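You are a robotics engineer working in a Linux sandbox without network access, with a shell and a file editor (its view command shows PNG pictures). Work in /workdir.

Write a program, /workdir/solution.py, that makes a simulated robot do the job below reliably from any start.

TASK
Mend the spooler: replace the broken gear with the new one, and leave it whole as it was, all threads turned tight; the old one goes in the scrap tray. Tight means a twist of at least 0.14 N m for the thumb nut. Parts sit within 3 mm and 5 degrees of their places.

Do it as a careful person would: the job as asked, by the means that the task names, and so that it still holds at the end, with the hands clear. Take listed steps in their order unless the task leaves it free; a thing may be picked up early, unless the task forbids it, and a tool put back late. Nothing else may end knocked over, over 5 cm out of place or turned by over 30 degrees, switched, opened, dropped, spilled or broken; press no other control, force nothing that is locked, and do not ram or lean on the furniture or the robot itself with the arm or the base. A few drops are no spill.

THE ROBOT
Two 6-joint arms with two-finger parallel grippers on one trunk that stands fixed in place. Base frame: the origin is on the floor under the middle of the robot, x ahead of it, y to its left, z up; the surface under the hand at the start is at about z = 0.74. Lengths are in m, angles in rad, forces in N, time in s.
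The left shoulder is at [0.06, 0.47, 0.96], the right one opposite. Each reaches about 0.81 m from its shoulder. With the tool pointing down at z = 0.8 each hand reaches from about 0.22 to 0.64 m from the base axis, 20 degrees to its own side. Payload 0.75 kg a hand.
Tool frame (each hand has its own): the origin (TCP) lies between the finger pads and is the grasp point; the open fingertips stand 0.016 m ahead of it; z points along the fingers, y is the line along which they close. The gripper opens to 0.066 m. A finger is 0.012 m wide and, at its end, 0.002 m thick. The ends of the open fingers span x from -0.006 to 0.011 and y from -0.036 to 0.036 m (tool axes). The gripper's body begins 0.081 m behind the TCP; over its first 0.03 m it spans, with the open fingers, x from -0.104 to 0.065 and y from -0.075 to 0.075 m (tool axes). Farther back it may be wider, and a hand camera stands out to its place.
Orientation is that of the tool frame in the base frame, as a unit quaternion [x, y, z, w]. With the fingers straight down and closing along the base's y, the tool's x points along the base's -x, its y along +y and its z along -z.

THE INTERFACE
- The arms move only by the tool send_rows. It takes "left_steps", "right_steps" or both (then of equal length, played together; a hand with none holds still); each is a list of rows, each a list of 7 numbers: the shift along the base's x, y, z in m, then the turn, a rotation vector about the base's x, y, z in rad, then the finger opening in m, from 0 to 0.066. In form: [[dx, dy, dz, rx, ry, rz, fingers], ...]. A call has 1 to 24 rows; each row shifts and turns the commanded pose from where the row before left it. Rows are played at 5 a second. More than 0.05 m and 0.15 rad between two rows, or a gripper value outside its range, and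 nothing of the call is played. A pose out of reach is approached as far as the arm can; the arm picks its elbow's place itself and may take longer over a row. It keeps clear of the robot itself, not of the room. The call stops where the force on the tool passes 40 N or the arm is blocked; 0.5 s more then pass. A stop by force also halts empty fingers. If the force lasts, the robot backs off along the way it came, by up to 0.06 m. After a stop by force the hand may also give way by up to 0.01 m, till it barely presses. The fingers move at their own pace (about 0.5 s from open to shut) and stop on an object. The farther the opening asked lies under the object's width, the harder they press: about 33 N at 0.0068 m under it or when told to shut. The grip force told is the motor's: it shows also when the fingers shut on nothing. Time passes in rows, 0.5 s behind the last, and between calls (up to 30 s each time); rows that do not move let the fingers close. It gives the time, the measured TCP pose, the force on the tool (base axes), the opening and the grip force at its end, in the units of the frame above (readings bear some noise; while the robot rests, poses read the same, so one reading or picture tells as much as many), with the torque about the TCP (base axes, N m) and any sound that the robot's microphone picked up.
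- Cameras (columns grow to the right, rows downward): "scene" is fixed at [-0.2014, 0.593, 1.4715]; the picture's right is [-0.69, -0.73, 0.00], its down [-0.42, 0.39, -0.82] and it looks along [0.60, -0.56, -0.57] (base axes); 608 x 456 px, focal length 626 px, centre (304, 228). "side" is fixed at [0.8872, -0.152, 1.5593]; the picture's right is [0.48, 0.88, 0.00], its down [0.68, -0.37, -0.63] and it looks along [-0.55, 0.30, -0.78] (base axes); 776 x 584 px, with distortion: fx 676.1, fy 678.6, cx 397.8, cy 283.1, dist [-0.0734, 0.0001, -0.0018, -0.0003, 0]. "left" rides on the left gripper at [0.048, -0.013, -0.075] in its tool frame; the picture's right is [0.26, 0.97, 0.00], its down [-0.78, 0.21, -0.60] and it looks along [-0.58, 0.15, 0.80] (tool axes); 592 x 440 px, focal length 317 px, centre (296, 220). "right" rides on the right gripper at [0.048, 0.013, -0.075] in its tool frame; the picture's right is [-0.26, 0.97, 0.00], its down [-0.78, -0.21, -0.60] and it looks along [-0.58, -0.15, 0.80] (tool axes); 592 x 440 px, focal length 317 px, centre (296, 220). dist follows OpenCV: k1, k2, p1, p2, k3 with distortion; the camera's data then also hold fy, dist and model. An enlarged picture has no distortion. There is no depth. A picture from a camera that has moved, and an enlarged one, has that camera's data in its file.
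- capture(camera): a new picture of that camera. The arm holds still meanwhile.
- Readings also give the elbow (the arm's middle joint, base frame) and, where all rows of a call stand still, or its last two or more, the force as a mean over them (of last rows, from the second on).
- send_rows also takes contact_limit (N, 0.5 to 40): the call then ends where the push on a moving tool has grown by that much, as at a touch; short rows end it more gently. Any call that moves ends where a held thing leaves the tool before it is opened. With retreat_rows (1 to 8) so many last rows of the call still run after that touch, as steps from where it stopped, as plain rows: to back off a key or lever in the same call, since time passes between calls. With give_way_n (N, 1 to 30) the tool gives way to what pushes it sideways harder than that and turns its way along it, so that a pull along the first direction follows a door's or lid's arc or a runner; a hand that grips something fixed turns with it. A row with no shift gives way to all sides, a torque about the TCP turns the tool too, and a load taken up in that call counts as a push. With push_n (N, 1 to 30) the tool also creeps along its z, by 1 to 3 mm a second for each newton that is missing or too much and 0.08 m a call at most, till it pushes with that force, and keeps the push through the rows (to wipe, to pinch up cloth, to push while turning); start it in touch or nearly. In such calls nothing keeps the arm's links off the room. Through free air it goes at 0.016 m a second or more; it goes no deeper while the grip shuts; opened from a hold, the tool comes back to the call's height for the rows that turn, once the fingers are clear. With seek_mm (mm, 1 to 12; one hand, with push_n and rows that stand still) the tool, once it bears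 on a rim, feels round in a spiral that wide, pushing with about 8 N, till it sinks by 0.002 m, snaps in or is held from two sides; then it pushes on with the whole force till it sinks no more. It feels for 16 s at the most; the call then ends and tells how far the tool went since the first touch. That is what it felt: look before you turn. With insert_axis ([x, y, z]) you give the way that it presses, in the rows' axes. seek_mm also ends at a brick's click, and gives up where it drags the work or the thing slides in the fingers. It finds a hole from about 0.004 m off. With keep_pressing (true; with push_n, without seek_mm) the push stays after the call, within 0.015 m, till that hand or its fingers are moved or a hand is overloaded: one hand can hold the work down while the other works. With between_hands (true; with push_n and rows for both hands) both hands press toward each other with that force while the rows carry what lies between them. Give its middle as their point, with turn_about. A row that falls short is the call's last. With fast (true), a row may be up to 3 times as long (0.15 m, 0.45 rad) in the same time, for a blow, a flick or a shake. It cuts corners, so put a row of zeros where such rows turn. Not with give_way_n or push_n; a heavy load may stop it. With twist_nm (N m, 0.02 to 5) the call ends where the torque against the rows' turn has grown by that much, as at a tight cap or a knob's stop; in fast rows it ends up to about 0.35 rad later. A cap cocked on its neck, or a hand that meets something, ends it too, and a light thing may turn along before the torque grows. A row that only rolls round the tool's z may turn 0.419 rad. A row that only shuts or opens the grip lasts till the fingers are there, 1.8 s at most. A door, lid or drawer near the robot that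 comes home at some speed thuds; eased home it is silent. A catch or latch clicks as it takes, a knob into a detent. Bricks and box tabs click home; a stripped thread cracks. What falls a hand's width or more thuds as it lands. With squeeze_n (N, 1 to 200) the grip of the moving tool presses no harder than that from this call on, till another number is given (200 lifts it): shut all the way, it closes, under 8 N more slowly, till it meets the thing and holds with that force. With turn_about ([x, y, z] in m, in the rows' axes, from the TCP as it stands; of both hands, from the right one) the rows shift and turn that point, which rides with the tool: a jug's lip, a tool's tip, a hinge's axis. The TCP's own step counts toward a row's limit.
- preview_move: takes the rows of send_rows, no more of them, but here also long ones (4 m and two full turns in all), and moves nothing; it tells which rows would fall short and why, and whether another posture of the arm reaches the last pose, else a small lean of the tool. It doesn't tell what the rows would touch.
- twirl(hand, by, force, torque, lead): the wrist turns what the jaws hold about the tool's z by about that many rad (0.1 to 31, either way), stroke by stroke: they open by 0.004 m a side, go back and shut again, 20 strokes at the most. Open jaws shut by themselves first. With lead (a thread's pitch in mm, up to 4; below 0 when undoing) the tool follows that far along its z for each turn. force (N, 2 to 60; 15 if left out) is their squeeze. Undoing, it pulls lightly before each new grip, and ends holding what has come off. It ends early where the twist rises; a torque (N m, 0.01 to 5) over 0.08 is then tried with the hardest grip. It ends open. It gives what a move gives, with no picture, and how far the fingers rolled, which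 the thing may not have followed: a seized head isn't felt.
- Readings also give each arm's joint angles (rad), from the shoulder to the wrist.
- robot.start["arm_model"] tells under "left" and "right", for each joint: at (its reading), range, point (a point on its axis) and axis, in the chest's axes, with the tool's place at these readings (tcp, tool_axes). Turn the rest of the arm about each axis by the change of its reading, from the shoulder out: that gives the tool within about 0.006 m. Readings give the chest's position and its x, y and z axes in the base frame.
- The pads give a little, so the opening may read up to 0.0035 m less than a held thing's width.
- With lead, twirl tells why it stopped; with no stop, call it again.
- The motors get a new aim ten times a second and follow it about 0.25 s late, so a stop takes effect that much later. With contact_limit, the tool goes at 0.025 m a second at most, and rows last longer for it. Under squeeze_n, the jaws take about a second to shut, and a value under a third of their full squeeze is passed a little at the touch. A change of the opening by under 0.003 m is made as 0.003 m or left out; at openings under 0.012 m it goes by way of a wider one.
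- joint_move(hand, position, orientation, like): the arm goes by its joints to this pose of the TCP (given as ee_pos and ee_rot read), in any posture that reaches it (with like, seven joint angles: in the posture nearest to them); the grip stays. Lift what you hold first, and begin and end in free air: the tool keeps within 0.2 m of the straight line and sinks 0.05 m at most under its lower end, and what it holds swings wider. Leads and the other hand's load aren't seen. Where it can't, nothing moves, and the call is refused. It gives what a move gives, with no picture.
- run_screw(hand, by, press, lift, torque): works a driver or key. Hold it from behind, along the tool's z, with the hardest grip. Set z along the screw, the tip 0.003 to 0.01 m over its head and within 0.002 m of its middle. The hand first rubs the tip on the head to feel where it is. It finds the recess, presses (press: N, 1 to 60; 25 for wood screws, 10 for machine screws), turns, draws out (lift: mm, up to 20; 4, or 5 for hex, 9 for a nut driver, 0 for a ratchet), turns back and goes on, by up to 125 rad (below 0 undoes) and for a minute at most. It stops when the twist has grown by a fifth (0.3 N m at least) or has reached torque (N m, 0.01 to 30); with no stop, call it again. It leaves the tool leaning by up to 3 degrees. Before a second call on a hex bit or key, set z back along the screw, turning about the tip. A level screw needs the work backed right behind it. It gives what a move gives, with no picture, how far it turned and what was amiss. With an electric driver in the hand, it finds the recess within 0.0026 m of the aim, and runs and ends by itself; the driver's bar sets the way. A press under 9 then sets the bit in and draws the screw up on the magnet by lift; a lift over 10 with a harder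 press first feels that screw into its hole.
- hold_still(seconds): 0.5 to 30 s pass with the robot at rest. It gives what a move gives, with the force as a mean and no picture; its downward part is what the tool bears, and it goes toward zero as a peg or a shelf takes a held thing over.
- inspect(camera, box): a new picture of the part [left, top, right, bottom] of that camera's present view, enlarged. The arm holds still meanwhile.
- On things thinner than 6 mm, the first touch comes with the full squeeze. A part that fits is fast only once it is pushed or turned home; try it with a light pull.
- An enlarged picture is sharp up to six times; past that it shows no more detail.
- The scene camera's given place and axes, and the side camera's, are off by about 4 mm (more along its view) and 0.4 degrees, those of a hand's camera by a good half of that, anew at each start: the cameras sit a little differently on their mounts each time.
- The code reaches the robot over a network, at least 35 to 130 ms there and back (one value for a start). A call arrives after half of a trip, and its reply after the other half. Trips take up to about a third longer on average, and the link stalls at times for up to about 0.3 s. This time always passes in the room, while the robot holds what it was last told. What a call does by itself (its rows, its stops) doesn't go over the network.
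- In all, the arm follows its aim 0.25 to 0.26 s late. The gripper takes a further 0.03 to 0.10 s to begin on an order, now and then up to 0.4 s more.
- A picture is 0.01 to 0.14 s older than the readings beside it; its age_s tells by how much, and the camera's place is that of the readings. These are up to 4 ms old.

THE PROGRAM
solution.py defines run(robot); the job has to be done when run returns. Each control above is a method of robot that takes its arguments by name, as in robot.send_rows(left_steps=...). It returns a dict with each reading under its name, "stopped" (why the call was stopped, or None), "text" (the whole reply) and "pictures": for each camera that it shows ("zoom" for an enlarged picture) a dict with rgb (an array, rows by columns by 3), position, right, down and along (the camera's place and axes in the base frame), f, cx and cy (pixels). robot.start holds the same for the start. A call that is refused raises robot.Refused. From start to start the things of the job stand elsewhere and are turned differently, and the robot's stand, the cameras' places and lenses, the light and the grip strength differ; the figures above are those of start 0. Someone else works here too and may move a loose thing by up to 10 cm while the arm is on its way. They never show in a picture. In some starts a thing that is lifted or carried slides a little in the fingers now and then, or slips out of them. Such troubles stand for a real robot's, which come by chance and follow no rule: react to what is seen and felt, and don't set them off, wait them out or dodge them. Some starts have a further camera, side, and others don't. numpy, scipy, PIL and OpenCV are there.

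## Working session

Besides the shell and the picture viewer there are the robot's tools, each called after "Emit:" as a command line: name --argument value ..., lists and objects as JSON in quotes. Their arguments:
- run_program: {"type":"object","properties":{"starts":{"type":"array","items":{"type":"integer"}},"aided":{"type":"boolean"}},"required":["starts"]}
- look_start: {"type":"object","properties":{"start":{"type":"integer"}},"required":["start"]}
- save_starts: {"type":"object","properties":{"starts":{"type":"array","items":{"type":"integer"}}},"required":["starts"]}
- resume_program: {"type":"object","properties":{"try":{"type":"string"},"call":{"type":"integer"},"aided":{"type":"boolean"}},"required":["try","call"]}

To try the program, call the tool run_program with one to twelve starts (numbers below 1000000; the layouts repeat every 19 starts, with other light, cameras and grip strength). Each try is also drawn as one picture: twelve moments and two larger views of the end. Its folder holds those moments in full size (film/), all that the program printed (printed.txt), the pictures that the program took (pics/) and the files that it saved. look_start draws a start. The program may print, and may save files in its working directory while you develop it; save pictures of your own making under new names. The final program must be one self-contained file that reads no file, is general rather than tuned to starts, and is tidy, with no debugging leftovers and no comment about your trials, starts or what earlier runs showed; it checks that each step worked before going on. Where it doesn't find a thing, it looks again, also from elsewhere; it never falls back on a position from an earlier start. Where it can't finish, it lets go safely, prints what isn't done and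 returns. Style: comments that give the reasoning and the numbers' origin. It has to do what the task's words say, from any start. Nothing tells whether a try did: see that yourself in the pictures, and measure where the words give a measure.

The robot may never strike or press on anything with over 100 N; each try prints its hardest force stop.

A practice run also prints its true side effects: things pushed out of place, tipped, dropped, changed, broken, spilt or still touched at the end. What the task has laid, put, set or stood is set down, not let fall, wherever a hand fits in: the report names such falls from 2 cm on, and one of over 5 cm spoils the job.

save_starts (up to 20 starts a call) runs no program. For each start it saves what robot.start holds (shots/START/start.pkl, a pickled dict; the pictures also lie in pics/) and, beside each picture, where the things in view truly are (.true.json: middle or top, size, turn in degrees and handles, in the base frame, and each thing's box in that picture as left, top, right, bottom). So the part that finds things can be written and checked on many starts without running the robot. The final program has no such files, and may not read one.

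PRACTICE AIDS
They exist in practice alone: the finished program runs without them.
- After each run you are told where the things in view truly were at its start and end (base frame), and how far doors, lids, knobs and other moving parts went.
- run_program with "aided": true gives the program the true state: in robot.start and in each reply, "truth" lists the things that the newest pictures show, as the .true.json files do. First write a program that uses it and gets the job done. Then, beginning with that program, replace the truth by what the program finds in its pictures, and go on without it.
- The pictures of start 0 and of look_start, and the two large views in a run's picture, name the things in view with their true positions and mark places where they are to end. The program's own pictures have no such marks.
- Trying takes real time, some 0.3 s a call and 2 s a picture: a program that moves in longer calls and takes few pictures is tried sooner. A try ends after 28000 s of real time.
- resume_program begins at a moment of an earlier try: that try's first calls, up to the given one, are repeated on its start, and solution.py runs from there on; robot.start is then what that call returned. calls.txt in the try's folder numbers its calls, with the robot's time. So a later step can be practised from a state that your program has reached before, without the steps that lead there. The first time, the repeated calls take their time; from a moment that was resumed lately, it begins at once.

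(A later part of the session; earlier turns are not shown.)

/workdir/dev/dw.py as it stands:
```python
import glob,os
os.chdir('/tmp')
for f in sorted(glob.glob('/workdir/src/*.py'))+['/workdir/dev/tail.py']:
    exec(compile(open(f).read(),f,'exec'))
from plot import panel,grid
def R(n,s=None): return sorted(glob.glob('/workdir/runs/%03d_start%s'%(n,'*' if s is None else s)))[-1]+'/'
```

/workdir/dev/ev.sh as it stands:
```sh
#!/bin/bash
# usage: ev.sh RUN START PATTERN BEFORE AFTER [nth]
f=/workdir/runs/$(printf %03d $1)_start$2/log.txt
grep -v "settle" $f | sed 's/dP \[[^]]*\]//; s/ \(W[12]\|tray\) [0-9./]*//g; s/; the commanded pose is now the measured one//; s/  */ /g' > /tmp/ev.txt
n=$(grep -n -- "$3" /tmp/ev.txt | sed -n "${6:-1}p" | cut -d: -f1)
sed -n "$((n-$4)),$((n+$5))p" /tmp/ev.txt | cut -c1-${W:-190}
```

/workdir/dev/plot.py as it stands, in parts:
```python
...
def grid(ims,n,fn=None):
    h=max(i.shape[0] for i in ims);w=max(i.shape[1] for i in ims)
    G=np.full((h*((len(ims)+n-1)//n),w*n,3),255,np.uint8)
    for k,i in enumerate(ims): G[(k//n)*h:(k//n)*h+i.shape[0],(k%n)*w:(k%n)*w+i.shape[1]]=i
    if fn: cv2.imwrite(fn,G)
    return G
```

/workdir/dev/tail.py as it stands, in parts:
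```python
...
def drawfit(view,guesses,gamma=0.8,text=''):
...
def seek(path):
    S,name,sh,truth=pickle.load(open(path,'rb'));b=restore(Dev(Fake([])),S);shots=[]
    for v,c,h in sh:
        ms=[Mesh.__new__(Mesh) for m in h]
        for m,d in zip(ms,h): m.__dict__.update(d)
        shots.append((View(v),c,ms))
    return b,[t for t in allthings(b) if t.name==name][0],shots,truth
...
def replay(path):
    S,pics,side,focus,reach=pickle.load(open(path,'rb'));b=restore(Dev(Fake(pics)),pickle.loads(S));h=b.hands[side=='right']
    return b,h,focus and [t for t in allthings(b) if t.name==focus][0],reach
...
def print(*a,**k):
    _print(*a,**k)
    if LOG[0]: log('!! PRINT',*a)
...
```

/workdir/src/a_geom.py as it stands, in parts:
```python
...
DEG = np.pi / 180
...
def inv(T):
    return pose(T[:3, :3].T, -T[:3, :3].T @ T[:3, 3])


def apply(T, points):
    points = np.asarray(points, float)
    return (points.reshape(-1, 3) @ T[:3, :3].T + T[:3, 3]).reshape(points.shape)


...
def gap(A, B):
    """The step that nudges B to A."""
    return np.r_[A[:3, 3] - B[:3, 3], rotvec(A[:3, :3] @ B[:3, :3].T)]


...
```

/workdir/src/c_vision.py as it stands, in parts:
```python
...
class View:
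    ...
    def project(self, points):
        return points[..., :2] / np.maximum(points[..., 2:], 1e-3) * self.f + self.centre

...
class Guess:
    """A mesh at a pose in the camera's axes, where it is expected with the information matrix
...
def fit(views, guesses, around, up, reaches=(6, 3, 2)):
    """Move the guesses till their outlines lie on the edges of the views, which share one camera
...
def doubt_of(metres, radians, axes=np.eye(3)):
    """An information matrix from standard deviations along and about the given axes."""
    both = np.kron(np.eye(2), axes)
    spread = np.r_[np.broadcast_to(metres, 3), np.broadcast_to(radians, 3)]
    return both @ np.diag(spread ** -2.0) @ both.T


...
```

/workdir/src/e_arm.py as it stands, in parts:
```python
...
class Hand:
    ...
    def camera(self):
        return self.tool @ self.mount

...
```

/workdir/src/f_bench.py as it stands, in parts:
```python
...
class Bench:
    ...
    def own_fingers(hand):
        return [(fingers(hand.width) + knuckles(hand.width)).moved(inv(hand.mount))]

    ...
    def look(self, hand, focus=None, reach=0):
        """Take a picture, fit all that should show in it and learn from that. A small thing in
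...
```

```bash
cd /workdir && W=220 dev/ev.sh 51 33 "cone is not where" 8 1; W=220 dev/ev.sh 51 33 "cone is not where" 4 0 2; W=220 dev/ev.sh 51 33 "cone is not where" 4 0 5;  echo; W=220 dev/ev.sh 51 19 "tray is not where" 6 0;W=220 dev/ev.sh 51 19 "tray is not where" 4 0 2; W=220 dev/ev.sh 51 19 "found tray" 0 12 4; echo; W=220 dev/ev.sh 51 22 "STEP 6" 0 22; cat dev/sh.py
```

```text
[891] plan cone NONE 0.0s
[891] plan cone NONE 0.0s
[891] plan cone left [612 397 769] hd 23 lean 0 s0.563 c98 -> [532 364 769] hd -90 lean 0 s0.490 c64 0.0s
[893] travel l [612 397 839] hd 23 lean 0 calls 2 miss [-1. 0.7 -1.7 -0. 0.1 0.1]
[894] look l cone NOT SEEN 0.1s cone 0.30/104 | d [-0.4 0.2 -0. 0.1 -0.3 0.7]
[895] look l cone OK 0.1s cone 0.31/110 | d [-0.4 0.2 -0. 0.1 -0.3 0.7]
[897] look l cone NOT SEEN 0.1s cone 0.26/134 | d [ 1.4 -0.2 0. 0.2 -0.4 0.2]
[898] look l cone NOT SEEN 0.1s cone 0.24/128 | d [ 1.4 -0.2 0. 0.2 -0.3 0.3]
[898] !! PRINT Trying again: the cone is not where it was
[898] !! RECOVER
[916] travel l [612 397 839] hd 23 lean 0 calls 2 miss [-1.1 0. -0.7 -0.1 -0. 0.2]
[917] look l cone OK 0.1s cone 0.30/108 | d [-0.3 0. -0. 0.1 -0.2 0.8]
[919] look l cone NOT SEEN 0.1s cone 0.25/139 | d [ 1.5 0.1 0. 0.1 -0.3 0.3]
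[920] look l cone NOT SEEN 0.1s cone 0.26/141 | d [ 1.5 0.1 0.1 0.1 -0.3 0.3]
[920] !! PRINT Trying again: the cone is not where it was
[981] plan cone left [612 397 769] hd 23 lean 0 s0.563 c98 -> [516 348 769] hd -90 lean 0 s0.479 c62 0.0s
[983] travel l [612 397 839] hd 23 lean 0 calls 2 miss [ 1.1 1. -1.3 0.1 -0.2 0. ]
[984] look l cone NOT SEEN 0.1s cone 0.29/105 | d [ 0. 0.2 -0. 0.1 -0.3 0.8]
[985] look l cone NOT SEEN 0.1s cone 0.29/102 | d [ 0. 0.2 -0. 0.1 -0.3 0.8]
[985] !! PRINT Trying again: the cone is not where it was


[540] === STEP 6 putting on the cover t 681.6
[540] plan cover right [ 341 -258 756] hd 89 lean 12 s0.337 c20 -> [520 -78 786] hd 89 lean 12 s0.583 c22 0.0s
[542] travel r [ 341 -273 825] hd 89 lean 12 calls 2 miss [-2.7 -0.5 -6.3 -0.5 0.9 0.1]
[543] look r cover OK 1.3s plate 0.62/108 cover 0.54/176 nut 0.69/48 cone 0.48/43 | d [-0.7 -0.2 -0. 0.1 0. -0.2]
[544] !! TRUTH moved gear cover [0.343, -0.249, 0.743] -> [0.34, -0.164, 0.743] yaw -90.0 tilt 0
[545] !! TRUTH moved gear cover [0.34, -0.164, 0.743] -> [0.34, -0.156, 0.743] yaw -90.0 tilt 0
[546] look r cover OK 1.3s plate 0.60/76 cover 0.31/156 | d [-4.5 23.7 -0.2 -0.2 0.1 0.1]
[555] advance left 0.2 xy [0.2 0.6] z/F 17.9/1 15.1/1 11.8/2 8.7/1 6.1/1 3.6/1 0.6/1 0.4/10 0.2/17
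[558] grip w 32.8 force 33.0 {}
[560] look r cover OK 1.8s cover 0.38/167 | d [-2.7 -0.2 0.6 0. 0.2 -0.1] inhand [-0.4 -0.2 12.1]
[560] plan cover right [520 -81 786] hd 89 lean 12 s0.581 c22 0.0s
[563] travel r [520 -81 816] hd 89 lean 12 calls 3 miss [ 1.1 -1.5 0.8 0.5 -0.2 0.1]
[564] look r cover OK 2.0s plate 0.56/284 new 0.57/319 cover 0.44/139 | d [ 4.1 -0.4 -2.7 -0.2 3.8 -0.3] inhand [ 3.4 -0.4 10.4]
[569] look r cover OK 1.8s plate 0.60/280 new 0.56/303 cover 0.40/127 | d [-0.6 -0.2 1.6 0. -4.2 0.3] inhand [ 3.1 -0.3 10.9]
[582] advance left 16.4 xy [-0.4 -0.8] z/F 23.5/-0 22.4/0 20.3/-0 19.1/5 17.9/6 17.8/5 16.7/6 16.8/5 16.7/4 16.4/13
[595] advance left 16.4 xy [-1.4 -0.7] z/F 19.3/-3 20.1/-0 20.3/1 17.6/-1 18.0/1 18.0/0 16.8/2 16.2/11 16.4/8
[606] advance left 16.6 xy [-1.1 -0.4] z/F 19.6/-2 20.9/0 19.9/-2 19.6/0 16.5/4 16.5/4 16.6/6
[608] look r cover OK 2.0s plate 0.58/280 new 0.56/315 cover 0.38/146 | d [ -4.2 -0.1 2.1 0. -13.4 0.6] inhand [ 0.3 -0.3 9.5]
[611] look r cover OK 2.0s plate 0.63/341 new 0.55/343 cover 0.47/172 | d [ 0.1 -0.3 0.7 0.3 3.6 -0.4] inhand [-0. -0.1 11.1]
[628] advance left 9.6 xy [ 0.1 -0.4] z/F 32.8/-1 22.9/-1 20.8/1 15.4/4 14.1/-0 10.3/-1 10.3/0 9.4/6 10.7/-2 9.8/2 9.7/1 9.7/2 9.5/2 9.6/2
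[638] advance left 9.3 xy [-1.3 -0.2] z/F 13.5/-1 16.5/0 9.6/-0 9.6/0 9.2/1 9.2/2 9.3/0
[647] advance left 7.9 xy [ 0.8 -0.7] z/F 11.2/-3 9.9/2 8.4/10 8.2/6 7.9/10
[649] look r cover OK 2.2s plate 0.59/315 new 0.51/311 cover 0.51/217 | d [ -1.8 -0.1 1.7 0.1 -14. -0.1] inhand [ 0.3 -0. 9.5]
import sys,glob,cv2
from plot import grid
run=sorted(glob.glob('/workdir/runs/'+sys.argv[1]+'*'))[-1]
fs=sorted(glob.glob(run+'/f*.jpg'))
if len(sys.argv)>2:
    lo,hi=int(sys.argv[2]),int(sys.argv[3]);fs=[f for f in fs if lo<=int(f.split('/')[-1][1:5])<=hi]
fs=fs[:12]
grid([cv2.imread(f) for f in fs],3 if len(fs)<=9 else 4,'/tmp/v.png');print(len(fs))sed: invalid option -- '6'
Usage: sed [OPTION]... {script-only-if-no-other-script} [input-file]...

  -n, --quiet, --silent
                 suppress automatic printing of pattern space
      --debug
                 annotate program execution
  -e script, --expression=script
                 add the script to the commands to be executed
  -f script-file, --file=script-file
                 add the contents of script-file to the commands to be executed
  --follow-symlinks
                 follow symlinks when processing in place
  -i[SUFFIX], --in-place[=SUFFIX]
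                 edit files in place (makes backup if SUFFIX supplied)
  -l N, --line-length=N
                 specify the desired line-wrap length for the 'l' command
  --posix
                 disable all GNU extensions.
  -E, -r, --regexp-extended
                 use extended regular expressions in the script
                 (for portability use POSIX -E).
  -s, --separate
                 consider files as separate rather than as a single,
                 continuous long stream.
      --sandbox
                 operate in sandbox mode (disable e/r/w commands).
  -u, --unbuffered
                 load minimal amounts of data from the input files and flush
                 the output buffers more often
  -z, --null-data
                 separate lines by NUL characters
      --help     display this help and exit
      --version  output version information and exit

If no -e, --expression, -f, or --file option is given, then the first
non-option argument is taken as the sed script to interpret.  All
remaining arguments are names of input files; if no input files are
specified, then the standard input is read.

GNU sed home page: <https://www.gnu.org/software/sed/>.
General help using GNU software: <https://www.gnu.org/gethelp/>.
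sed: invalid option -- '4'
Usage: sed [OPTION]... {script-only-if-no-other-script} [input-file]...

  -n, --quiet, --silent
                 suppress automatic printing of pattern space
      --debug
                 annotate program execution
  -e script, --expression=script
                 add the script to the commands to be executed
  -f script-file, --file=script-file
                 add the contents of script-file to the commands to be executed
  --follow-symlinks
                 follow symlinks when processing in place
  -i[SUFFIX], --in-place[=SUFFIX]
                 edit files in place (makes backup if SUFFIX supplied)
  -l N, --line-length=N
                 specify the desired line-wrap length for the 'l' command
  --posix
                 disable all GNU extensions.
  -E, -r, --regexp-extended
                 use extended regular expressions in the script
                 (for portability use POSIX -E).
  -s, --separate
                 consider files as separate rather than as a single,
                 continuous long stream.
      --sandbox
                 operate in sandbox mode (disable e/r/w commands).
  -u, --unbuffered
                 load minimal amounts of data from the input files and flush
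                 the output buffers more often
  -z, --null-data
                 separate lines by NUL characters
      --help     display this help and exit
      --version  output version information and exit

If no -e, --expression, -f, or --file option is given, then the first
non-option argument is taken as the sed script to interpret.  All
remaining arguments are names of input files; if no input files are
specified, then the standard input is read.

GNU sed home page: <https://www.gnu.org/software/sed/>.
General help using GNU software: <https://www.gnu.org/gethelp/>.
sed: -e expression #1, char 5: invalid usage of line address 0
```

```bash
cd /workdir && W=220 dev/ev.sh 51 19 "scrap tray is not where" 5 0;W=220 dev/ev.sh 51 19 "scrap tray is not where" 4 0 2; cat > /tmp/v.py <<'E'
import sys,cv2,glob
from plot import grid
ims=[]
for a in sys.argv[1:]:
    r,s,n=a.split(':');ims+= [cv2.imread(f) for f in sorted(glob.glob('/workdir/runs/%03d_start%s/f%s*.jpg'%(int(r),s,n.zfill(4+2*('_' in n)))))]
grid(ims,3 if len(ims)>4 else 2,'/tmp/v.png');print(len(ims))
E
cp /tmp/v.py dev/v.py; dev/py dev/v.py 51:33:894 51:33:897 51:29:321_1 51:22:543 51:22:546 51:22:564
```

```text
6sed: invalid option -- '5'
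Usage: sed [OPTION]... {script-only-if-no-other-script} [input-file]...

  -n, --quiet, --silent
                 suppress automatic printing of pattern space
      --debug
                 annotate program execution
  -e script, --expression=script
                 add the script to the commands to be executed
  -f script-file, --file=script-file
                 add the contents of script-file to the commands to be executed
  --follow-symlinks
                 follow symlinks when processing in place
  -i[SUFFIX], --in-place[=SUFFIX]
                 edit files in place (makes backup if SUFFIX supplied)
  -l N, --line-length=N
                 specify the desired line-wrap length for the 'l' command
  --posix
                 disable all GNU extensions.
  -E, -r, --regexp-extended
                 use extended regular expressions in the script
                 (for portability use POSIX -E).
  -s, --separate
                 consider files as separate rather than as a single,
                 continuous long stream.
      --sandbox
                 operate in sandbox mode (disable e/r/w commands).
  -u, --unbuffered
                 load minimal amounts of data from the input files and flush
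                 the output buffers more often
  -z, --null-data
                 separate lines by NUL characters
      --help     display this help and exit
      --version  output version information and exit

If no -e, --expression, -f, or --file option is given, then the first
non-option argument is taken as the sed script to interpret.  All
remaining arguments are names of input files; if no input files are
specified, then the standard input is read.

GNU sed home page: <https://www.gnu.org/software/sed/>.
General help using GNU software: <https://www.gnu.org/gethelp/>.
sed: invalid option -- '4'
Usage: sed [OPTION]... {script-only-if-no-other-script} [input-file]...

  -n, --quiet, --silent
                 suppress automatic printing of pattern space
      --debug
                 annotate program execution
  -e script, --expression=script
                 add the script to the commands to be executed
  -f script-file, --file=script-file
                 add the contents of script-file to the commands to be executed
  --follow-symlinks
                 follow symlinks when processing in place
  -i[SUFFIX], --in-place[=SUFFIX]
                 edit files in place (makes backup if SUFFIX supplied)
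  -l N, --line-length=N
                 specify the desired line-wrap length for the 'l' command
  --posix
                 disable all GNU extensions.
  -E, -r, --regexp-extended
                 use extended regular expressions in the script
                 (for portability use POSIX -E).
  -s, --separate
                 consider files as separate rather than as a single,
                 continuous long stream.
      --sandbox
                 operate in sandbox mode (disable e/r/w commands).
  -u, --unbuffered
                 load minimal amounts of data from the input files and flush
                 the output buffers more often
  -z, --null-data
                 separate lines by NUL characters
      --help     display this help and exit
      --version  output version information and exit

If no -e, --expression, -f, or --file option is given, then the first
non-option argument is taken as the sed script to interpret.  All
remaining arguments are names of input files; if no input files are
specified, then the standard input is read.

GNU sed home page: <https://www.gnu.org/software/sed/>.
General help using GNU software: <https://www.gnu.org/gethelp/>.
```

View /tmp/v.png

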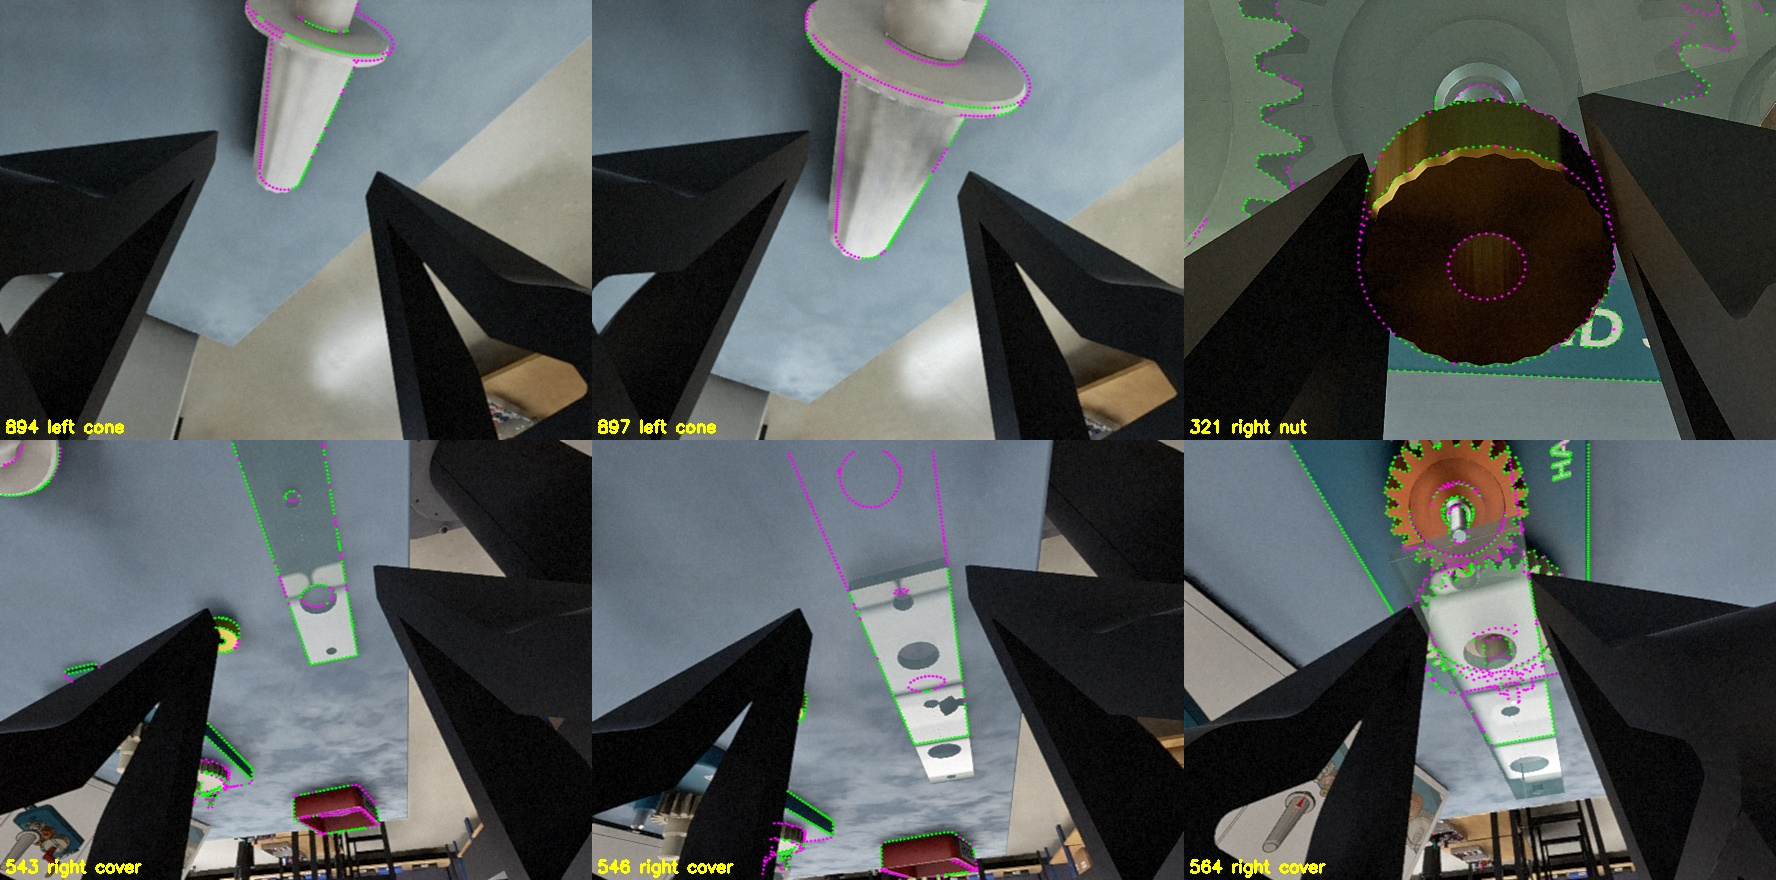

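```bash
cd /workdir && sed -i 's/grep -n -- /grep -a -n -- /; s/^grep -v/grep -a -v/' dev/ev.sh && W=220 dev/ev.sh 51 19 "scrap tray is not where" 5 0;W=220 dev/ev.sh 51 19 "scrap tray is not where" 4 0 2; W=220 dev/ev.sh 51 19 "found tray" 0 14 4
```

```text
sed: invalid option -- '5'
Usage: sed [OPTION]... {script-only-if-no-other-script} [input-file]...

  -n, --quiet, --silent
                 suppress automatic printing of pattern space
      --debug
                 annotate program execution
  -e script, --expression=script
                 add the script to the commands to be executed
  -f script-file, --file=script-file
                 add the contents of script-file to the commands to be executed
  --follow-symlinks
                 follow symlinks when processing in place
  -i[SUFFIX], --in-place[=SUFFIX]
                 edit files in place (makes backup if SUFFIX supplied)
  -l N, --line-length=N
                 specify the desired line-wrap length for the 'l' command
  --posix
                 disable all GNU extensions.
  -E, -r, --regexp-extended
                 use extended regular expressions in the script
                 (for portability use POSIX -E).
  -s, --separate
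                 consider files as separate rather than as a single,
                 continuous long stream.
      --sandbox
                 operate in sandbox mode (disable e/r/w commands).
  -u, --unbuffered
                 load minimal amounts of data from the input files and flush
                 the output buffers more often
  -z, --null-data
                 separate lines by NUL characters
      --help     display this help and exit
      --version  output version information and exit

If no -e, --expression, -f, or --file option is given, then the first
non-option argument is taken as the sed script to interpret.  All
remaining arguments are names of input files; if no input files are
specified, then the standard input is read.

GNU sed home page: <https://www.gnu.org/software/sed/>.
General help using GNU software: <https://www.gnu.org/gethelp/>.
sed: invalid option -- '4'
Usage: sed [OPTION]... {script-only-if-no-other-script} [input-file]...

  -n, --quiet, --silent
                 suppress automatic printing of pattern space
      --debug
                 annotate program execution
  -e script, --expression=script
                 add the script to the commands to be executed
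  -f script-file, --file=script-file
                 add the contents of script-file to the commands to be executed
  --follow-symlinks
                 follow symlinks when processing in place
  -i[SUFFIX], --in-place[=SUFFIX]
                 edit files in place (makes backup if SUFFIX supplied)
  -l N, --line-length=N
                 specify the desired line-wrap length for the 'l' command
  --posix
                 disable all GNU extensions.
  -E, -r, --regexp-extended
                 use extended regular expressions in the script
                 (for portability use POSIX -E).
  -s, --separate
                 consider files as separate rather than as a single,
                 continuous long stream.
      --sandbox
                 operate in sandbox mode (disable e/r/w commands).
  -u, --unbuffered
                 load minimal amounts of data from the input files and flush
                 the output buffers more often
  -z, --null-data
                 separate lines by NUL characters
      --help     display this help and exit
      --version  output version information and exit

If no -e, --expression, -f, or --file option is given, then the first
non-option argument is taken as the sed script to interpret.  All
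remaining arguments are names of input files; if no input files are
specified, then the standard input is read.

GNU sed home page: <https://www.gnu.org/software/sed/>.
General help using GNU software: <https://www.gnu.org/gethelp/>.
sed: -e expression #1, char 5: invalid usage of line address 0
```

```bash
cd /workdir && grep -a "look l tray\|found tray" runs/051_start19/log.txt | cut -c1-200; cat > /tmp/t3.py <<'E'
from dw import *
b,h,f,reach=replay(R(51,33)+'look0897.pkl')
b.look(h,f,reach);ims=[drawfit(b.views[0],b.guesses.values())]
print(np.sqrt(np.diag(np.linalg.inv(b.guesses[b.plate].doubt)))*U)
g=b.guesses[f];v=b.views[0]
G=Guess(f.mesh,g.T,doubt_of(.01,5*DEG));fit([v],[G],b.own_fingers(h),b.guesses[b.plate].T[:3,2],(16,12,10,6,4,2,2))
print(G.support,G.count,gap(inv(b.B)@h.camera@G.T,f.T)*U);ims.append(drawfit(v,[G]))
ims+=[cv2.imread(x) for x in sorted(glob.glob(R(51,19)+'f039[4-6]*.jpg'))[-1:]+sorted(glob.glob(R(51,19)+'f045[4-7]*.jpg'))[-1:]]
grid(ims,2,'/tmp/v.png')
E
dev/py /tmp/t3.py
```

```text
[75] found tray ('[522 313 754] tilt 0', True) [0.524, 0.312, 0.755] y-99.0 t0 2s
[395] look l tray NOT SEEN 0.4s dP [ 0.  -0.3  0.4 -0.  -0.  -0. ] tray 0.30/147 cover 0.43/22 old 0.58/347 | d [ 0.2  0.6 -0.1 -0.1 -0.3  0.4]
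[396] look l tray NOT SEEN 0.4s dP [-0.  -0.   0.1 -0.  -0.  -0. ] tray 0.30/147 cover 0.44/24 old 0.59/349 | d [ 0.1  0.6 -0.  -0.1 -0.2  0.5]
[412] !! found tray ('[521 313 753] tilt 0', True) [0.524, 0.312, 0.755] y-99.0 t0 2s
[415] look l tray NOT SEEN 0.4s dP [-0.  -0.2  0.4 -0.  -0.  -0. ] tray 0.29/140 cover 0.42/18 old 0.58/342 | d [-1.3 -0.7 -0.1 -0.  -0.3  0.4]
[416] look l tray NOT SEEN 0.4s dP [ 0.  -0.1  0.1 -0.   0.   0. ] tray 0.29/140 cover 0.43/18 old 0.59/355 | d [-1.4 -0.6 -0.1  0.  -0.1  0.5]
[432] !! found tray ('[521 312 752] tilt 0', True) [0.524, 0.312, 0.755] y-99.0 t0 2s
[435] look l tray NOT SEEN 0.5s dP [-0.  -0.2  0.3  0.  -0.  -0. ] tray 0.30/152 cover 0.45/20 old 0.58/349 | d [-1.3 -0.5 -0.1 -0.  -0.   0.6]
[436] look l tray NOT SEEN 0.5s dP [-0. -0. -0.  0. -0. -0.] tray 0.30/135 cover 0.45/19 old 0.59/355 | d [-1.3 -0.4 -0.  -0.1  0.1  0.7]
[452] !! found tray ('[521 312 752] tilt 0', True) [0.524, 0.312, 0.755] y-99.0 t0 2s
[455] look l tray NOT SEEN 0.4s dP [ 0.  -0.1  0.1 -0.   0.   0. ] tray 0.30/146 cover 0.43/16 old 0.58/342 | d [-1.4 -0.8 -0.   0.  -0.1  0.5]
[456] look l tray OK 0.4s dP [ 0.  -0.   0.1 -0.   0.   0. ] tray 0.30/151 cover 0.47/18 old 0.57/341 | d [-1.3 -0.7  0.   0.1 -0.1  0.6]
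[0] look l cone NOT SEEN 0.1s dP [-0.  0.  0. -0. -0. -0.] cone 0.26/134 | d [ 1.4 -0.2  0.   0.2 -0.4  0.2]
[1.4 1.1 1.4 0.2 0.2 0.2]
0.2391923117962865 130.83819455256872 [-0.3 -1.8  6.2  0.3  1.4 -0.3]
```

View /tmp/v.png

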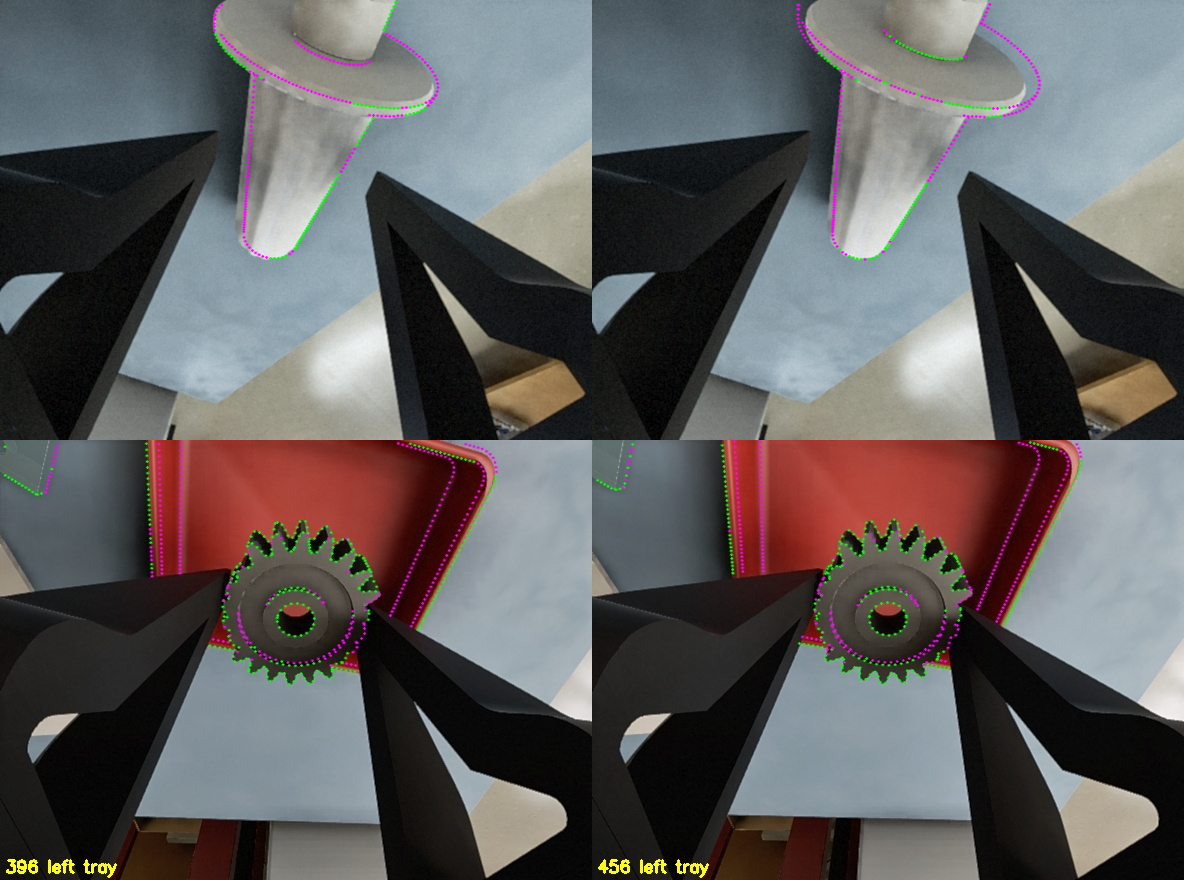

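```bash
cd /workdir && cat src/b_mesh.py && sed -n 1,232p src/c_vision.py
```

```text
# ---------------------------------------------------------------- shapes of the things

# Typical RGB of each surface where it faces up. Only the direction of the contrast between two
# surfaces is used, so the light and the colour cast matter little.
PAINTS = {"table": (118, 135, 158), "teal": (35, 80, 102), "cream": (200, 185, 160),
          "white": (200, 195, 195), "red": (150, 32, 36), "wood": (195, 155, 110),
          "brass": (140, 95, 20), "orange": (185, 80, 35), "grey": (62, 60, 62),
          "steel": (120, 120, 125), "glass": (110, 138, 135), "black": (18, 18, 18),
          "paper": (190, 180, 175)}
PAINT_INDEX = {name: i for i, name in enumerate(PAINTS)}
PAINT_RGB = np.array(list(PAINTS.values()), float)


class Mesh:
    """Flat four-sided faces, and the edges between them."""

    def __init__(self, quads, paint, edges, sides):
        self.quads, self.paint, self.edges, self.sides = quads, paint, edges, sides
        self.normals = unit(np.cross(quads[:, 2] - quads[:, 0], quads[:, 3] - quads[:, 1]))
        bend = (self.normals[sides[:, 0]] * self.normals[sides[:, 1]]).sum(1)
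        self.sharp = bend < np.cos(32 * DEG)
        self.opaque = paint[0] != PAINT_INDEX["glass"]
        self.low, self.high = quads.min((0, 1)), quads.max((0, 1))

    def __add__(self, other):
        return Mesh(np.r_[self.quads, other.quads], np.r_[self.paint, other.paint],
                    np.r_[self.edges, other.edges], np.r_[self.sides, other.sides + len(self.quads)])

    def moved(self, T):
        other = copy.copy(self)
        other.quads, other.edges = apply(T, self.quads), apply(T, self.edges)
        other.normals = self.normals @ T[:3, :3].T
        other.fronts = (other.normals * other.quads[:, 0]).sum(1) < 0    # facing the origin
        return other

    def dots(self, spacing):
        """Points spread over the faces, for judging distances."""
        longest = norm(self.quads - np.roll(self.quads, 1, axis=1)).max(1)
        steps, found = np.ceil(longest / spacing).astype(int), []
        for count in np.unique(steps):
            u, v = np.mgrid[0:1:(count + 1) * 1j, 0:1:(count + 1) * 1j].reshape(2, -1)
            blend = np.c_[(1 - u) * (1 - v), u * (1 - v), u * v, (1 - u) * v]
            found.append((blend @ self.quads[steps == count]).reshape(-1, 3))
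        found = np.concatenate(found)
        return found[np.unique(np.rint(found / spacing), axis=0, return_index=True)[1]]


def joined(meshes):
    return sum(meshes[1:], meshes[0])


def loft(rings, paint):
    """A skin over rings of points (mm). The rings run anticlockwise, and follow each other
    outward along the underside, up the flank and inward along the top."""
    a = np.array(rings, float) * MM
    b = np.roll(a, -1, axis=1)
    face = np.arange((len(a) - 1) * a.shape[1]).reshape(len(a) - 1, -1)
    quads = np.stack([a[:-1], b[:-1], b[1:], a[1:]], 2).reshape(-1, 4, 3)
    edges = np.r_[np.stack([a[1:-1], b[1:-1]], 2).reshape(-1, 2, 3),
                  np.stack([a[:-1], a[1:]], 2).reshape(-1, 2, 3)]
    sides = np.r_[np.stack([face[:-1], face[1:]], 2).reshape(-1, 2),
                  np.stack([np.roll(face, 1, axis=1), face], 2).reshape(-1, 2)]
    return Mesh(quads, np.full(len(quads), PAINT_INDEX[paint]), edges, sides)


def ring(radius, z, y=0.0, angles=np.arange(40) * 9 * DEG):
    return np.c_[radius * np.cos(angles), y + radius * np.sin(angles), np.full(len(angles), z)]


def lathe(profile, paint, y=0.0):
    """A turned body from its (radius, height) profile."""
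    return loft([ring(r, z, y) for r, z in profile], paint)


def rounded(x, y0, y1, corner, z):
    """A rectangle from -x to x and y0 to y1 with round corners."""
    arc = np.linspace(0, 90 * DEG, 7 if corner else 1)
    centres = [(x - corner, y1 - corner), (corner - x, y1 - corner),
               (corner - x, y0 + corner), (x - corner, y0 + corner)]
    return np.concatenate([ring(corner, z, cy, arc + k * 90 * DEG) + (cx, 0, 0)
                           for k, (cx, cy) in enumerate(centres)])


def capped(rings, paint):
    """A solid from its rings, closed at both ends."""
    ends = [np.broadcast_to(np.mean(r, 0), np.shape(r)) for r in (rings[0], rings[-1])]
    return loft([ends[0], *rings, ends[1]], paint)


def block(x, y0, y1, z0, z1, paint, corner=0.0):
    return capped([rounded(x, y0, y1, corner, z) for z in (z0, z1)], paint)


def gear(teeth, under, top, paint, tip=2.05):
    """A module 2 gear, 12 mm thick, with a tooth on its x axis. under and top are the turned
    profiles of its two faces; tip is how far the teeth pass the pitch circle."""
    half = np.array([-2.1, -1.53, -0.66, 0.66, 1.53, 2.1])
    radii = teeth + np.minimum([-2.45, 0, 2.05, 2.05, 0, -2.45], np.reshape(tip, (-1, 1)))
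    radii = np.broadcast_to(radii, (teeth, 6))
    angles = (np.arange(teeth)[:, None] * 2 * np.pi / teeth + half / radii).ravel()
    profile = [*under, (radii.ravel(), 0), (radii.ravel(), 12), *top]
    return loft([ring(r, z, angles=angles) for r, z in profile], paint)


def stroke(points, z, width=1.3):
    """A pen line through (x, y) points."""
    points = np.array(points, float)
    ends = unit(np.diff(points, axis=0))
    along = unit(np.r_[ends[:1], ends[1:] + ends[:-1], ends[-1:]])
    side = np.c_[along[:, 1], -along[:, 0]] * width / 2
    middle = np.r_[points, points[::-1]]
    outline = middle + np.r_[side, -side[::-1]]
    return loft([np.c_[p, np.full(len(p), h)] for p, h in
                 ((outline, z), (outline, z + 0.02), (middle, z + 0.02))], "white")


# ---------------------------------------------------------------- fitting a shape to a picture

# Brightness and two opponent colours; colour counts more, since shadows change brightness alone.
OPPONENT = np.array([[0.25, 0.35, 0.15], [1.0, -1.0, 0.0], [0.0, -1.0, 1.0]]).T
# The clear cover may be darker or lighter than what is behind it, but it is always greener, by
# about 6 grey levels. These RGB weights give zero for white and for the table, lit or shaded.
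GREENNESS = 3 * np.linalg.solve(OPPONENT, (-0.575, 1, -0.425))


class View:
    """One picture. Poses in it are given in the camera's axes (right, down, along)."""

    def __init__(self, picture, enlarged=1.0):
        self.rgb = picture["rgb"]
        self.blur = np.sqrt(enlarged)    # an edge's doubt in pixels, against a plain picture's
        self.f = picture["f"]
        self.centre = np.array([picture["cx"], picture["cy"]]) - 0.5
        self.size = np.array(self.rgb.shape[1::-1])
        axes = np.array([picture["right"], picture["down"], picture["along"]]).T
        self.camera = pose(Rotation.from_matrix(axes).as_matrix(), picture["position"])
        self.tones = self.rgb.astype(np.float32) @ OPPONENT.astype(np.float32)

    def project(self, points):
        return points[..., :2] / np.maximum(points[..., 2:], 1e-3) * self.f + self.centre

    def rays(self, pixels):
        flat = (np.asarray(pixels, float) - self.centre) / self.f
        return np.concatenate([flat, np.ones_like(flat[..., :1])], -1)

    def holds(self, pixels, margin=0):
        return ((pixels > margin) & (pixels < self.size - 1 - margin)).all(-1)


def sample(image, pixels):
    pixels = pixels.astype(np.float32)
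    return cv2.remap(image, pixels[..., 0], pixels[..., 1], cv2.INTER_LINEAR,
                     borderMode=cv2.BORDER_REPLICATE)


def cast(view, meshes, pixels, up):
    """Depth, expected RGB and mesh number of the nearest face at each pixel; behind all lies
    the table."""
    count, p = len(pixels), pixels.astype(np.float32)
    depth, owner = np.full(count, np.inf), np.full(count, -1)
    colour = np.tile(PAINT_RGB[PAINT_INDEX["table"]], (count, 1))
    for number in sorted(range(len(meshes) if count else 0), key=lambda k: not meshes[k].opaque):
        mesh = meshes[number]
        faces = np.flatnonzero(mesh.fronts & (mesh.quads[..., 2].min(1) > 2 * MM))
        corners = view.project(mesh.quads[faces]).astype(np.float32)
        low, high = corners.min(1), corners.max(1)
        near = ((high >= p.min(0)) & (low <= p.max(0))).all(1)
        if not near.any():
            continue
        faces, corners, low, high = faces[near], corners[near], low[near], high[near]
        some = np.flatnonzero(((p >= low.min(0)) & (p <= high.max(0))).all(1))
        x, y = p[some, :1], p[some, 1:]
        i, j = np.nonzero((x >= low[:, 0]) & (x <= high[:, 0]) & (y >= low[:, 1]) & (y <= high[:, 1]))
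        i = some[i]
        a = corners[j] - p[i, None]
        b = np.roll(a, -1, axis=1)
        inside = (a[..., 0] * b[..., 1] - a[..., 1] * b[..., 0] <= 1e-3).all(1)
        i, j = i[inside], faces[j[inside]]
        reach = ((mesh.normals[j] * mesh.quads[j, 0]).sum(1)
                 / np.minimum((mesh.normals[j] * view.rays(pixels[i])).sum(1), -1e-9))
        order = np.argsort(-reach)
        order = order[reach[order] < depth[i[order]]]
        i, j = i[order], j[order]
        if mesh.opaque:    # upright faces get about half the light of level ones
            light = 0.62 + 0.38 * np.clip(mesh.normals[j] @ up, -0.5, 1)
            depth[i], owner[i] = reach[order], number
            colour[i] = PAINT_RGB[mesh.paint[j]] * light[:, None]
        else:              # the cover lets through about half of the light, and adds some green
            colour[i] = 0.45 * colour[i] + (38, 54, 52)
    return depth, colour, owner


class Outline:
    """Points on the edges of a mesh that show in a view, each with the edge's direction and the
    contrast expected across it. around lists the other meshes in view; up is the world's up."""

    def __init__(self, view, mesh, T, around, up):
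        self.view, self.glass = view, not mesh.opaque
        body = mesh.moved(T)
        front = body.fronts[body.sides]
        drawn = (front[:, 0] != front[:, 1]) | (front[:, 0] & body.sharp)
        edge = np.flatnonzero(drawn & (body.edges[..., 2].min(1) > 10 * MM))
        ends = view.project(body.edges[edge])
        near = ((ends.max(1) > 0) & (ends.min(1) < view.size)).all(1)
        edge, length = edge[near], norm(ends[near, 1] - ends[near, 0])
        run = np.r_[0, np.cumsum(length)]
        marks = np.arange(0.5, run[-1], max(2.0 * view.blur, run[-1] / 1200))
        k = np.searchsorted(run, marks) - 1
        self.edge, self.part = edge[k], (marks - run[k]) / length[k]
        self.along = mesh.edges[self.edge, 1] - mesh.edges[self.edge, 0]
        self.points = mesh.edges[self.edge, 0] + self.part[:, None] * self.along
        self.contrast = np.zeros_like(self.points)
        self.keep(view.holds(self.placed(T)[1], 3))

        seen, pixels, across = self.placed(T)
        both = np.r_[pixels + 0.6 * across, pixels - 0.6 * across]
        depth, colour, owner = cast(view, [body, *around], both, up)
        step = np.subtract(*(colour @ OPPONENT).reshape(2, -1, 3))
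        if self.glass:
            step = np.outer(step @ GREENNESS, unit(GREENNESS))
        self.contrast = unit(step) * (norm(GREENNESS) if self.glass else 1)
        nearer = depth.reshape(2, -1) < seen[:, 2] - 1.0 * MM - 2 * seen[:, 2] / view.f
        free = ~nearer.all(0) & ~(nearer & (owner.reshape(2, -1) > 0)).any(0)
        self.keep(free & (norm(step) > 14))

    def keep(self, which):
        for name in ("edge", "part", "along", "points", "contrast"):
            setattr(self, name, getattr(self, name)[which])

    def placed(self, T):
        """The points in the camera's axes, their pixels and the edge normals in the picture."""
        seen = apply(T, self.points)
        pixels = self.view.project(seen)
        tangent = unit(self.view.project(seen + 1e-3 * self.along @ T[:3, :3].T) - pixels)
        return seen, pixels, np.c_[-tangent[:, 1], tangent[:, 0]]

    def search(self, T, reach):
        """Look across each edge for the three best steps of the expected contrast."""
        _, self.pixels, self.across = self.placed(T)
        offsets = np.arange(-reach - 2, reach + 2.1, 0.5)
        tangent = np.c_[self.across[:, 1], -self.across[:, 0]]
        lines = self.pixels[:, None] + offsets[:, None] * self.across[:, None]
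        tones = sum(sample(self.view.tones, lines + s * tangent[:, None]) for s in (-1, 0, 1)) / 3
        tones = cv2.GaussianBlur(tones, (7, 1), 1.4)
        step = tones[:, 4:] - tones[:, :-4]
        score = (step * self.contrast[:, None]).sum(2)
        if self.glass:    # where it mirrors the ceiling it is bright instead of green
            score = np.maximum(score, 0.4 * step[..., 0] * np.sign(self.contrast @ GREENNESS)[:, None])
        else:
            score -= 0.4 * np.sqrt(np.maximum((step ** 2).sum(2) - score ** 2, 0))
        left, mid, right = score[:, :-2], score[:, 1:-1], score[:, 2:]
        peaks = np.where((mid > left) & (mid >= right) & (mid > 4), mid, 0)
        best = np.argsort(-peaks, axis=1)[:, :3]
        left, mid, right, peaks = (np.take_along_axis(v, best, 1) for v in (left, mid, right, peaks))
        fine = 0.25 * (right - left) / np.maximum(2 * mid - left - right, 1e-6)
        self.found = offsets[3:-3][best] + np.clip(fine, -0.25, 0.25)
        self.strength = peaks ** 2 / (peaks ** 2 + 9.0 ** 2) * peaks / np.maximum(peaks[:, :1], 1e-6)

    def misses(self, T, spread):
        """For each point: pixels to the edge found, its weight, and how a nudge of T moves it."""
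        seen = apply(T, self.points)
        moved = ((self.view.project(seen) - self.pixels) * self.across).sum(1)
        miss = self.found - moved[:, None]
        weight = self.strength / (1 + (miss / spread) ** 2) ** 2
        total = weight.sum(1)
        flat = (self.across * seen[:, :2]).sum(1) / seen[:, 2]
        pull = np.c_[self.across, -flat] * self.view.f / seen[:, 2:]
        return ((weight * miss).sum(1) / np.maximum(total, 1e-9), np.minimum(total, 1),
                np.c_[pull, np.cross(seen - T[:3, 3], pull)])

    def best_shift(self, T, reach, blur):
        """The shift in pixels that lays most of the outline on edges, and how well it then fits."""
        _, pixels, across = self.placed(T)
        tones = cv2.GaussianBlur(self.view.tones, (0, 0), blur)
        slopes = np.dstack([cv2.Sobel(tones, -1, 1, 0), cv2.Sobel(tones, -1, 0, 1)]) * blur / 4
        slopes = np.pad(slopes, ((reach, reach), (reach, reach), (0, 0)))
        wanted = np.c_[self.contrast * across[:, :1], self.contrast * across[:, 1:]]
        stride, votes = max(1, int(blur)), 0
        chosen = np.flatnonzero(self.view.holds(pixels))[::max(1, len(pixels) // 300)]
        for (x, y), w in zip(np.rint(pixels[chosen]).astype(int), wanted[chosen].astype(np.float32)):
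            patch = slopes[y:y + 2 * reach + 1:stride, x:x + 2 * reach + 1:stride]
            votes = votes + np.clip(patch @ w / 25, -0.3, 1)
        if not len(chosen):
            return np.zeros(2), 0.0
        row, column = np.unravel_index(np.argmax(votes), votes.shape)
        return np.array([column, row]) * stride - reach, votes.max() / len(chosen)


class Guess:
    """A mesh at a pose in the camera's axes, where it is expected with the information matrix
    doubt. A guess that rides is expected to move along with the first guess of its fit.
    The fit leaves here the pose and its covariance, the number of outline points that should show
    (shown), that of those on edges (count), their share (support) and the verdict (seen)."""

    def __init__(self, mesh, T, doubt, rides=False, start=None):
        self.mesh, self.prior, self.doubt, self.rides = mesh, T, doubt, rides
        self.T = T if start is None else start
        self.outlines, self.traced = [], None

    def trace(self, views, around, up):
        self.traced = self.T
        outlines = [Outline(view, self.mesh, self.T, around, up) for view in views]
        self.outlines = [outline for outline in outlines if len(outline.points) > 5]

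    def stale(self):
        return self.traced is None or abs(gap(self.T, self.traced) / np.repeat([MM, DEG], 3)).max() > 1


def lever(arm):
    """How a nudge about one point shows at another, arm away from it."""
    matrix = np.eye(6)
    matrix[:3, 3:] = np.cross(arm, np.eye(3))
    return matrix


def fit(views, guesses, around, up, reaches=(6, 3, 2)):
    """Move the guesses till their outlines lie on the edges of the views, which share one camera
    pose. reaches tells for each round how many pixels away an edge is sought."""
    first, size = guesses[0], 6 * len(guesses)
    for reach in reaches:
        solids = [(guess, guess.mesh.moved(guess.T)) for guess in guesses]
        for guess in guesses:
            if guess.stale():
                guess.trace(views, around + [m for g, m in solids if g is not guess], up)
            for outline in guess.outlines:
                outline.search(guess.T, np.ceil(reach * outline.view.blur) + 1)
        for spread in np.geomspace(reach, max(reach / 3, 1.0), 5):
            information, pull = np.zeros((size, size)), np.zeros(size)
            for k, guess in enumerate(guesses):
                own, J, prior = slice(6 * k, 6 * k + 6), np.eye(6, size, 6 * k), guess.prior
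                if guess.rides:
                    prior = first.T @ inv(first.prior) @ prior
                    J[:, :6] = -lever(prior[:3, 3] - first.T[:3, 3])
                information += J.T @ guess.doubt @ J
                pull += J.T @ guess.doubt @ gap(prior, guess.T)
                for outline in guess.outlines:
                    miss, weight, J = outline.misses(guess.T, spread * outline.view.blur)
                    # Neighbouring points err alike, so each counts as if good to about 2 pixels.
                    weight = weight / (2 * spread * outline.view.blur) ** 2
                    information[own, own] += J.T @ (J * weight[:, None])
                    pull[own] += J.T @ (weight * miss)
            covariance = np.linalg.inv(information)
            for guess, step in zip(guesses, (covariance @ pull).reshape(-1, 6)):
                guess.T = nudged(guess.T, step)
    for k, guess in enumerate(guesses):
        hits = np.concatenate([[0]] + [o.misses(guess.T, 1.5 * o.view.blur)[1] for o in guess.outlines])
        guess.support, guess.count, guess.shown = hits.mean(), hits.sum(), len(hits) - 1
        guess.seen = guess.support > 0.3 and guess.count > 25
```

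```bash
cd /workdir && ls runs/051_start33/seek* | head -8; cat > /tmp/t3.py <<'E'
from dw import *
b,h,f,reach=replay(R(51,33)+'look0897.pkl')
b.look(h,f,reach);v=b.views[0]
ims=[cv2.resize(v.rgb[:280,150:523,::-1],(888,660),interpolation=cv2.INTER_CUBIC)]
b,t,shots,truth=seek(sorted(glob.glob(R(51,33)+'seek*cone*'))[3]);print(truth)
for v,c,hd in shots[:2]:
    p=v.project(apply(inv(c),np.array(truth['centre'])));x,y=np.int32(np.clip(p,(150,110),(442,330)))
    ims.append(cv2.resize(v.rgb[y-110:y+110,x-148:x+148,::-1],(888,660),interpolation=cv2.INTER_CUBIC))
b,h,f,reach=replay(R(51,19)+'look0396.pkl');b.look(h,f,reach);ims.append(cv2.resize(b.views[0].rgb[:220,250:546,::-1],(888,660),interpolation=cv2.INTER_CUBIC))
cv2.imwrite('/tmp/v.png',np.vstack([np.hstack(ims[:2]),np.hstack(ims[2:4])]))
E
dev/py /tmp/t3.py
```

```text
runs/051_start33/seek0063_tray.pkl
runs/051_start33/seek0069_new.pkl
runs/051_start33/seek0069_tray.pkl
runs/051_start33/seek0074_new.pkl
runs/051_start33/seek0779_crank.pkl
runs/051_start33/seek0785_crank.pkl
runs/051_start33/seek0860_cone.pkl
runs/051_start33/seek0884_cone.pkl
[0] look l cone NOT SEEN 0.1s dP [-0.  0.  0. -0. -0. -0.] cone 0.26/134 | d [ 1.4 -0.2  0.   0.2 -0.4  0.2]
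{'name': 'winding cone', 'centre': [0.61, 0.392, 0.763], 'size': [0.058, 0.058, 0.096], 'yaw': -63.0, 'tilt': 101, 'foot_top_z': [0.716, 0.809]}
[0] look l tray NOT SEEN 0.4s dP [-0.  -0.   0.1 -0.  -0.  -0. ] tray 0.30/147 cover 0.44/24 old 0.59/349 | d [ 0.1  0.6 -0.  -0.1 -0.2  0.5]
```

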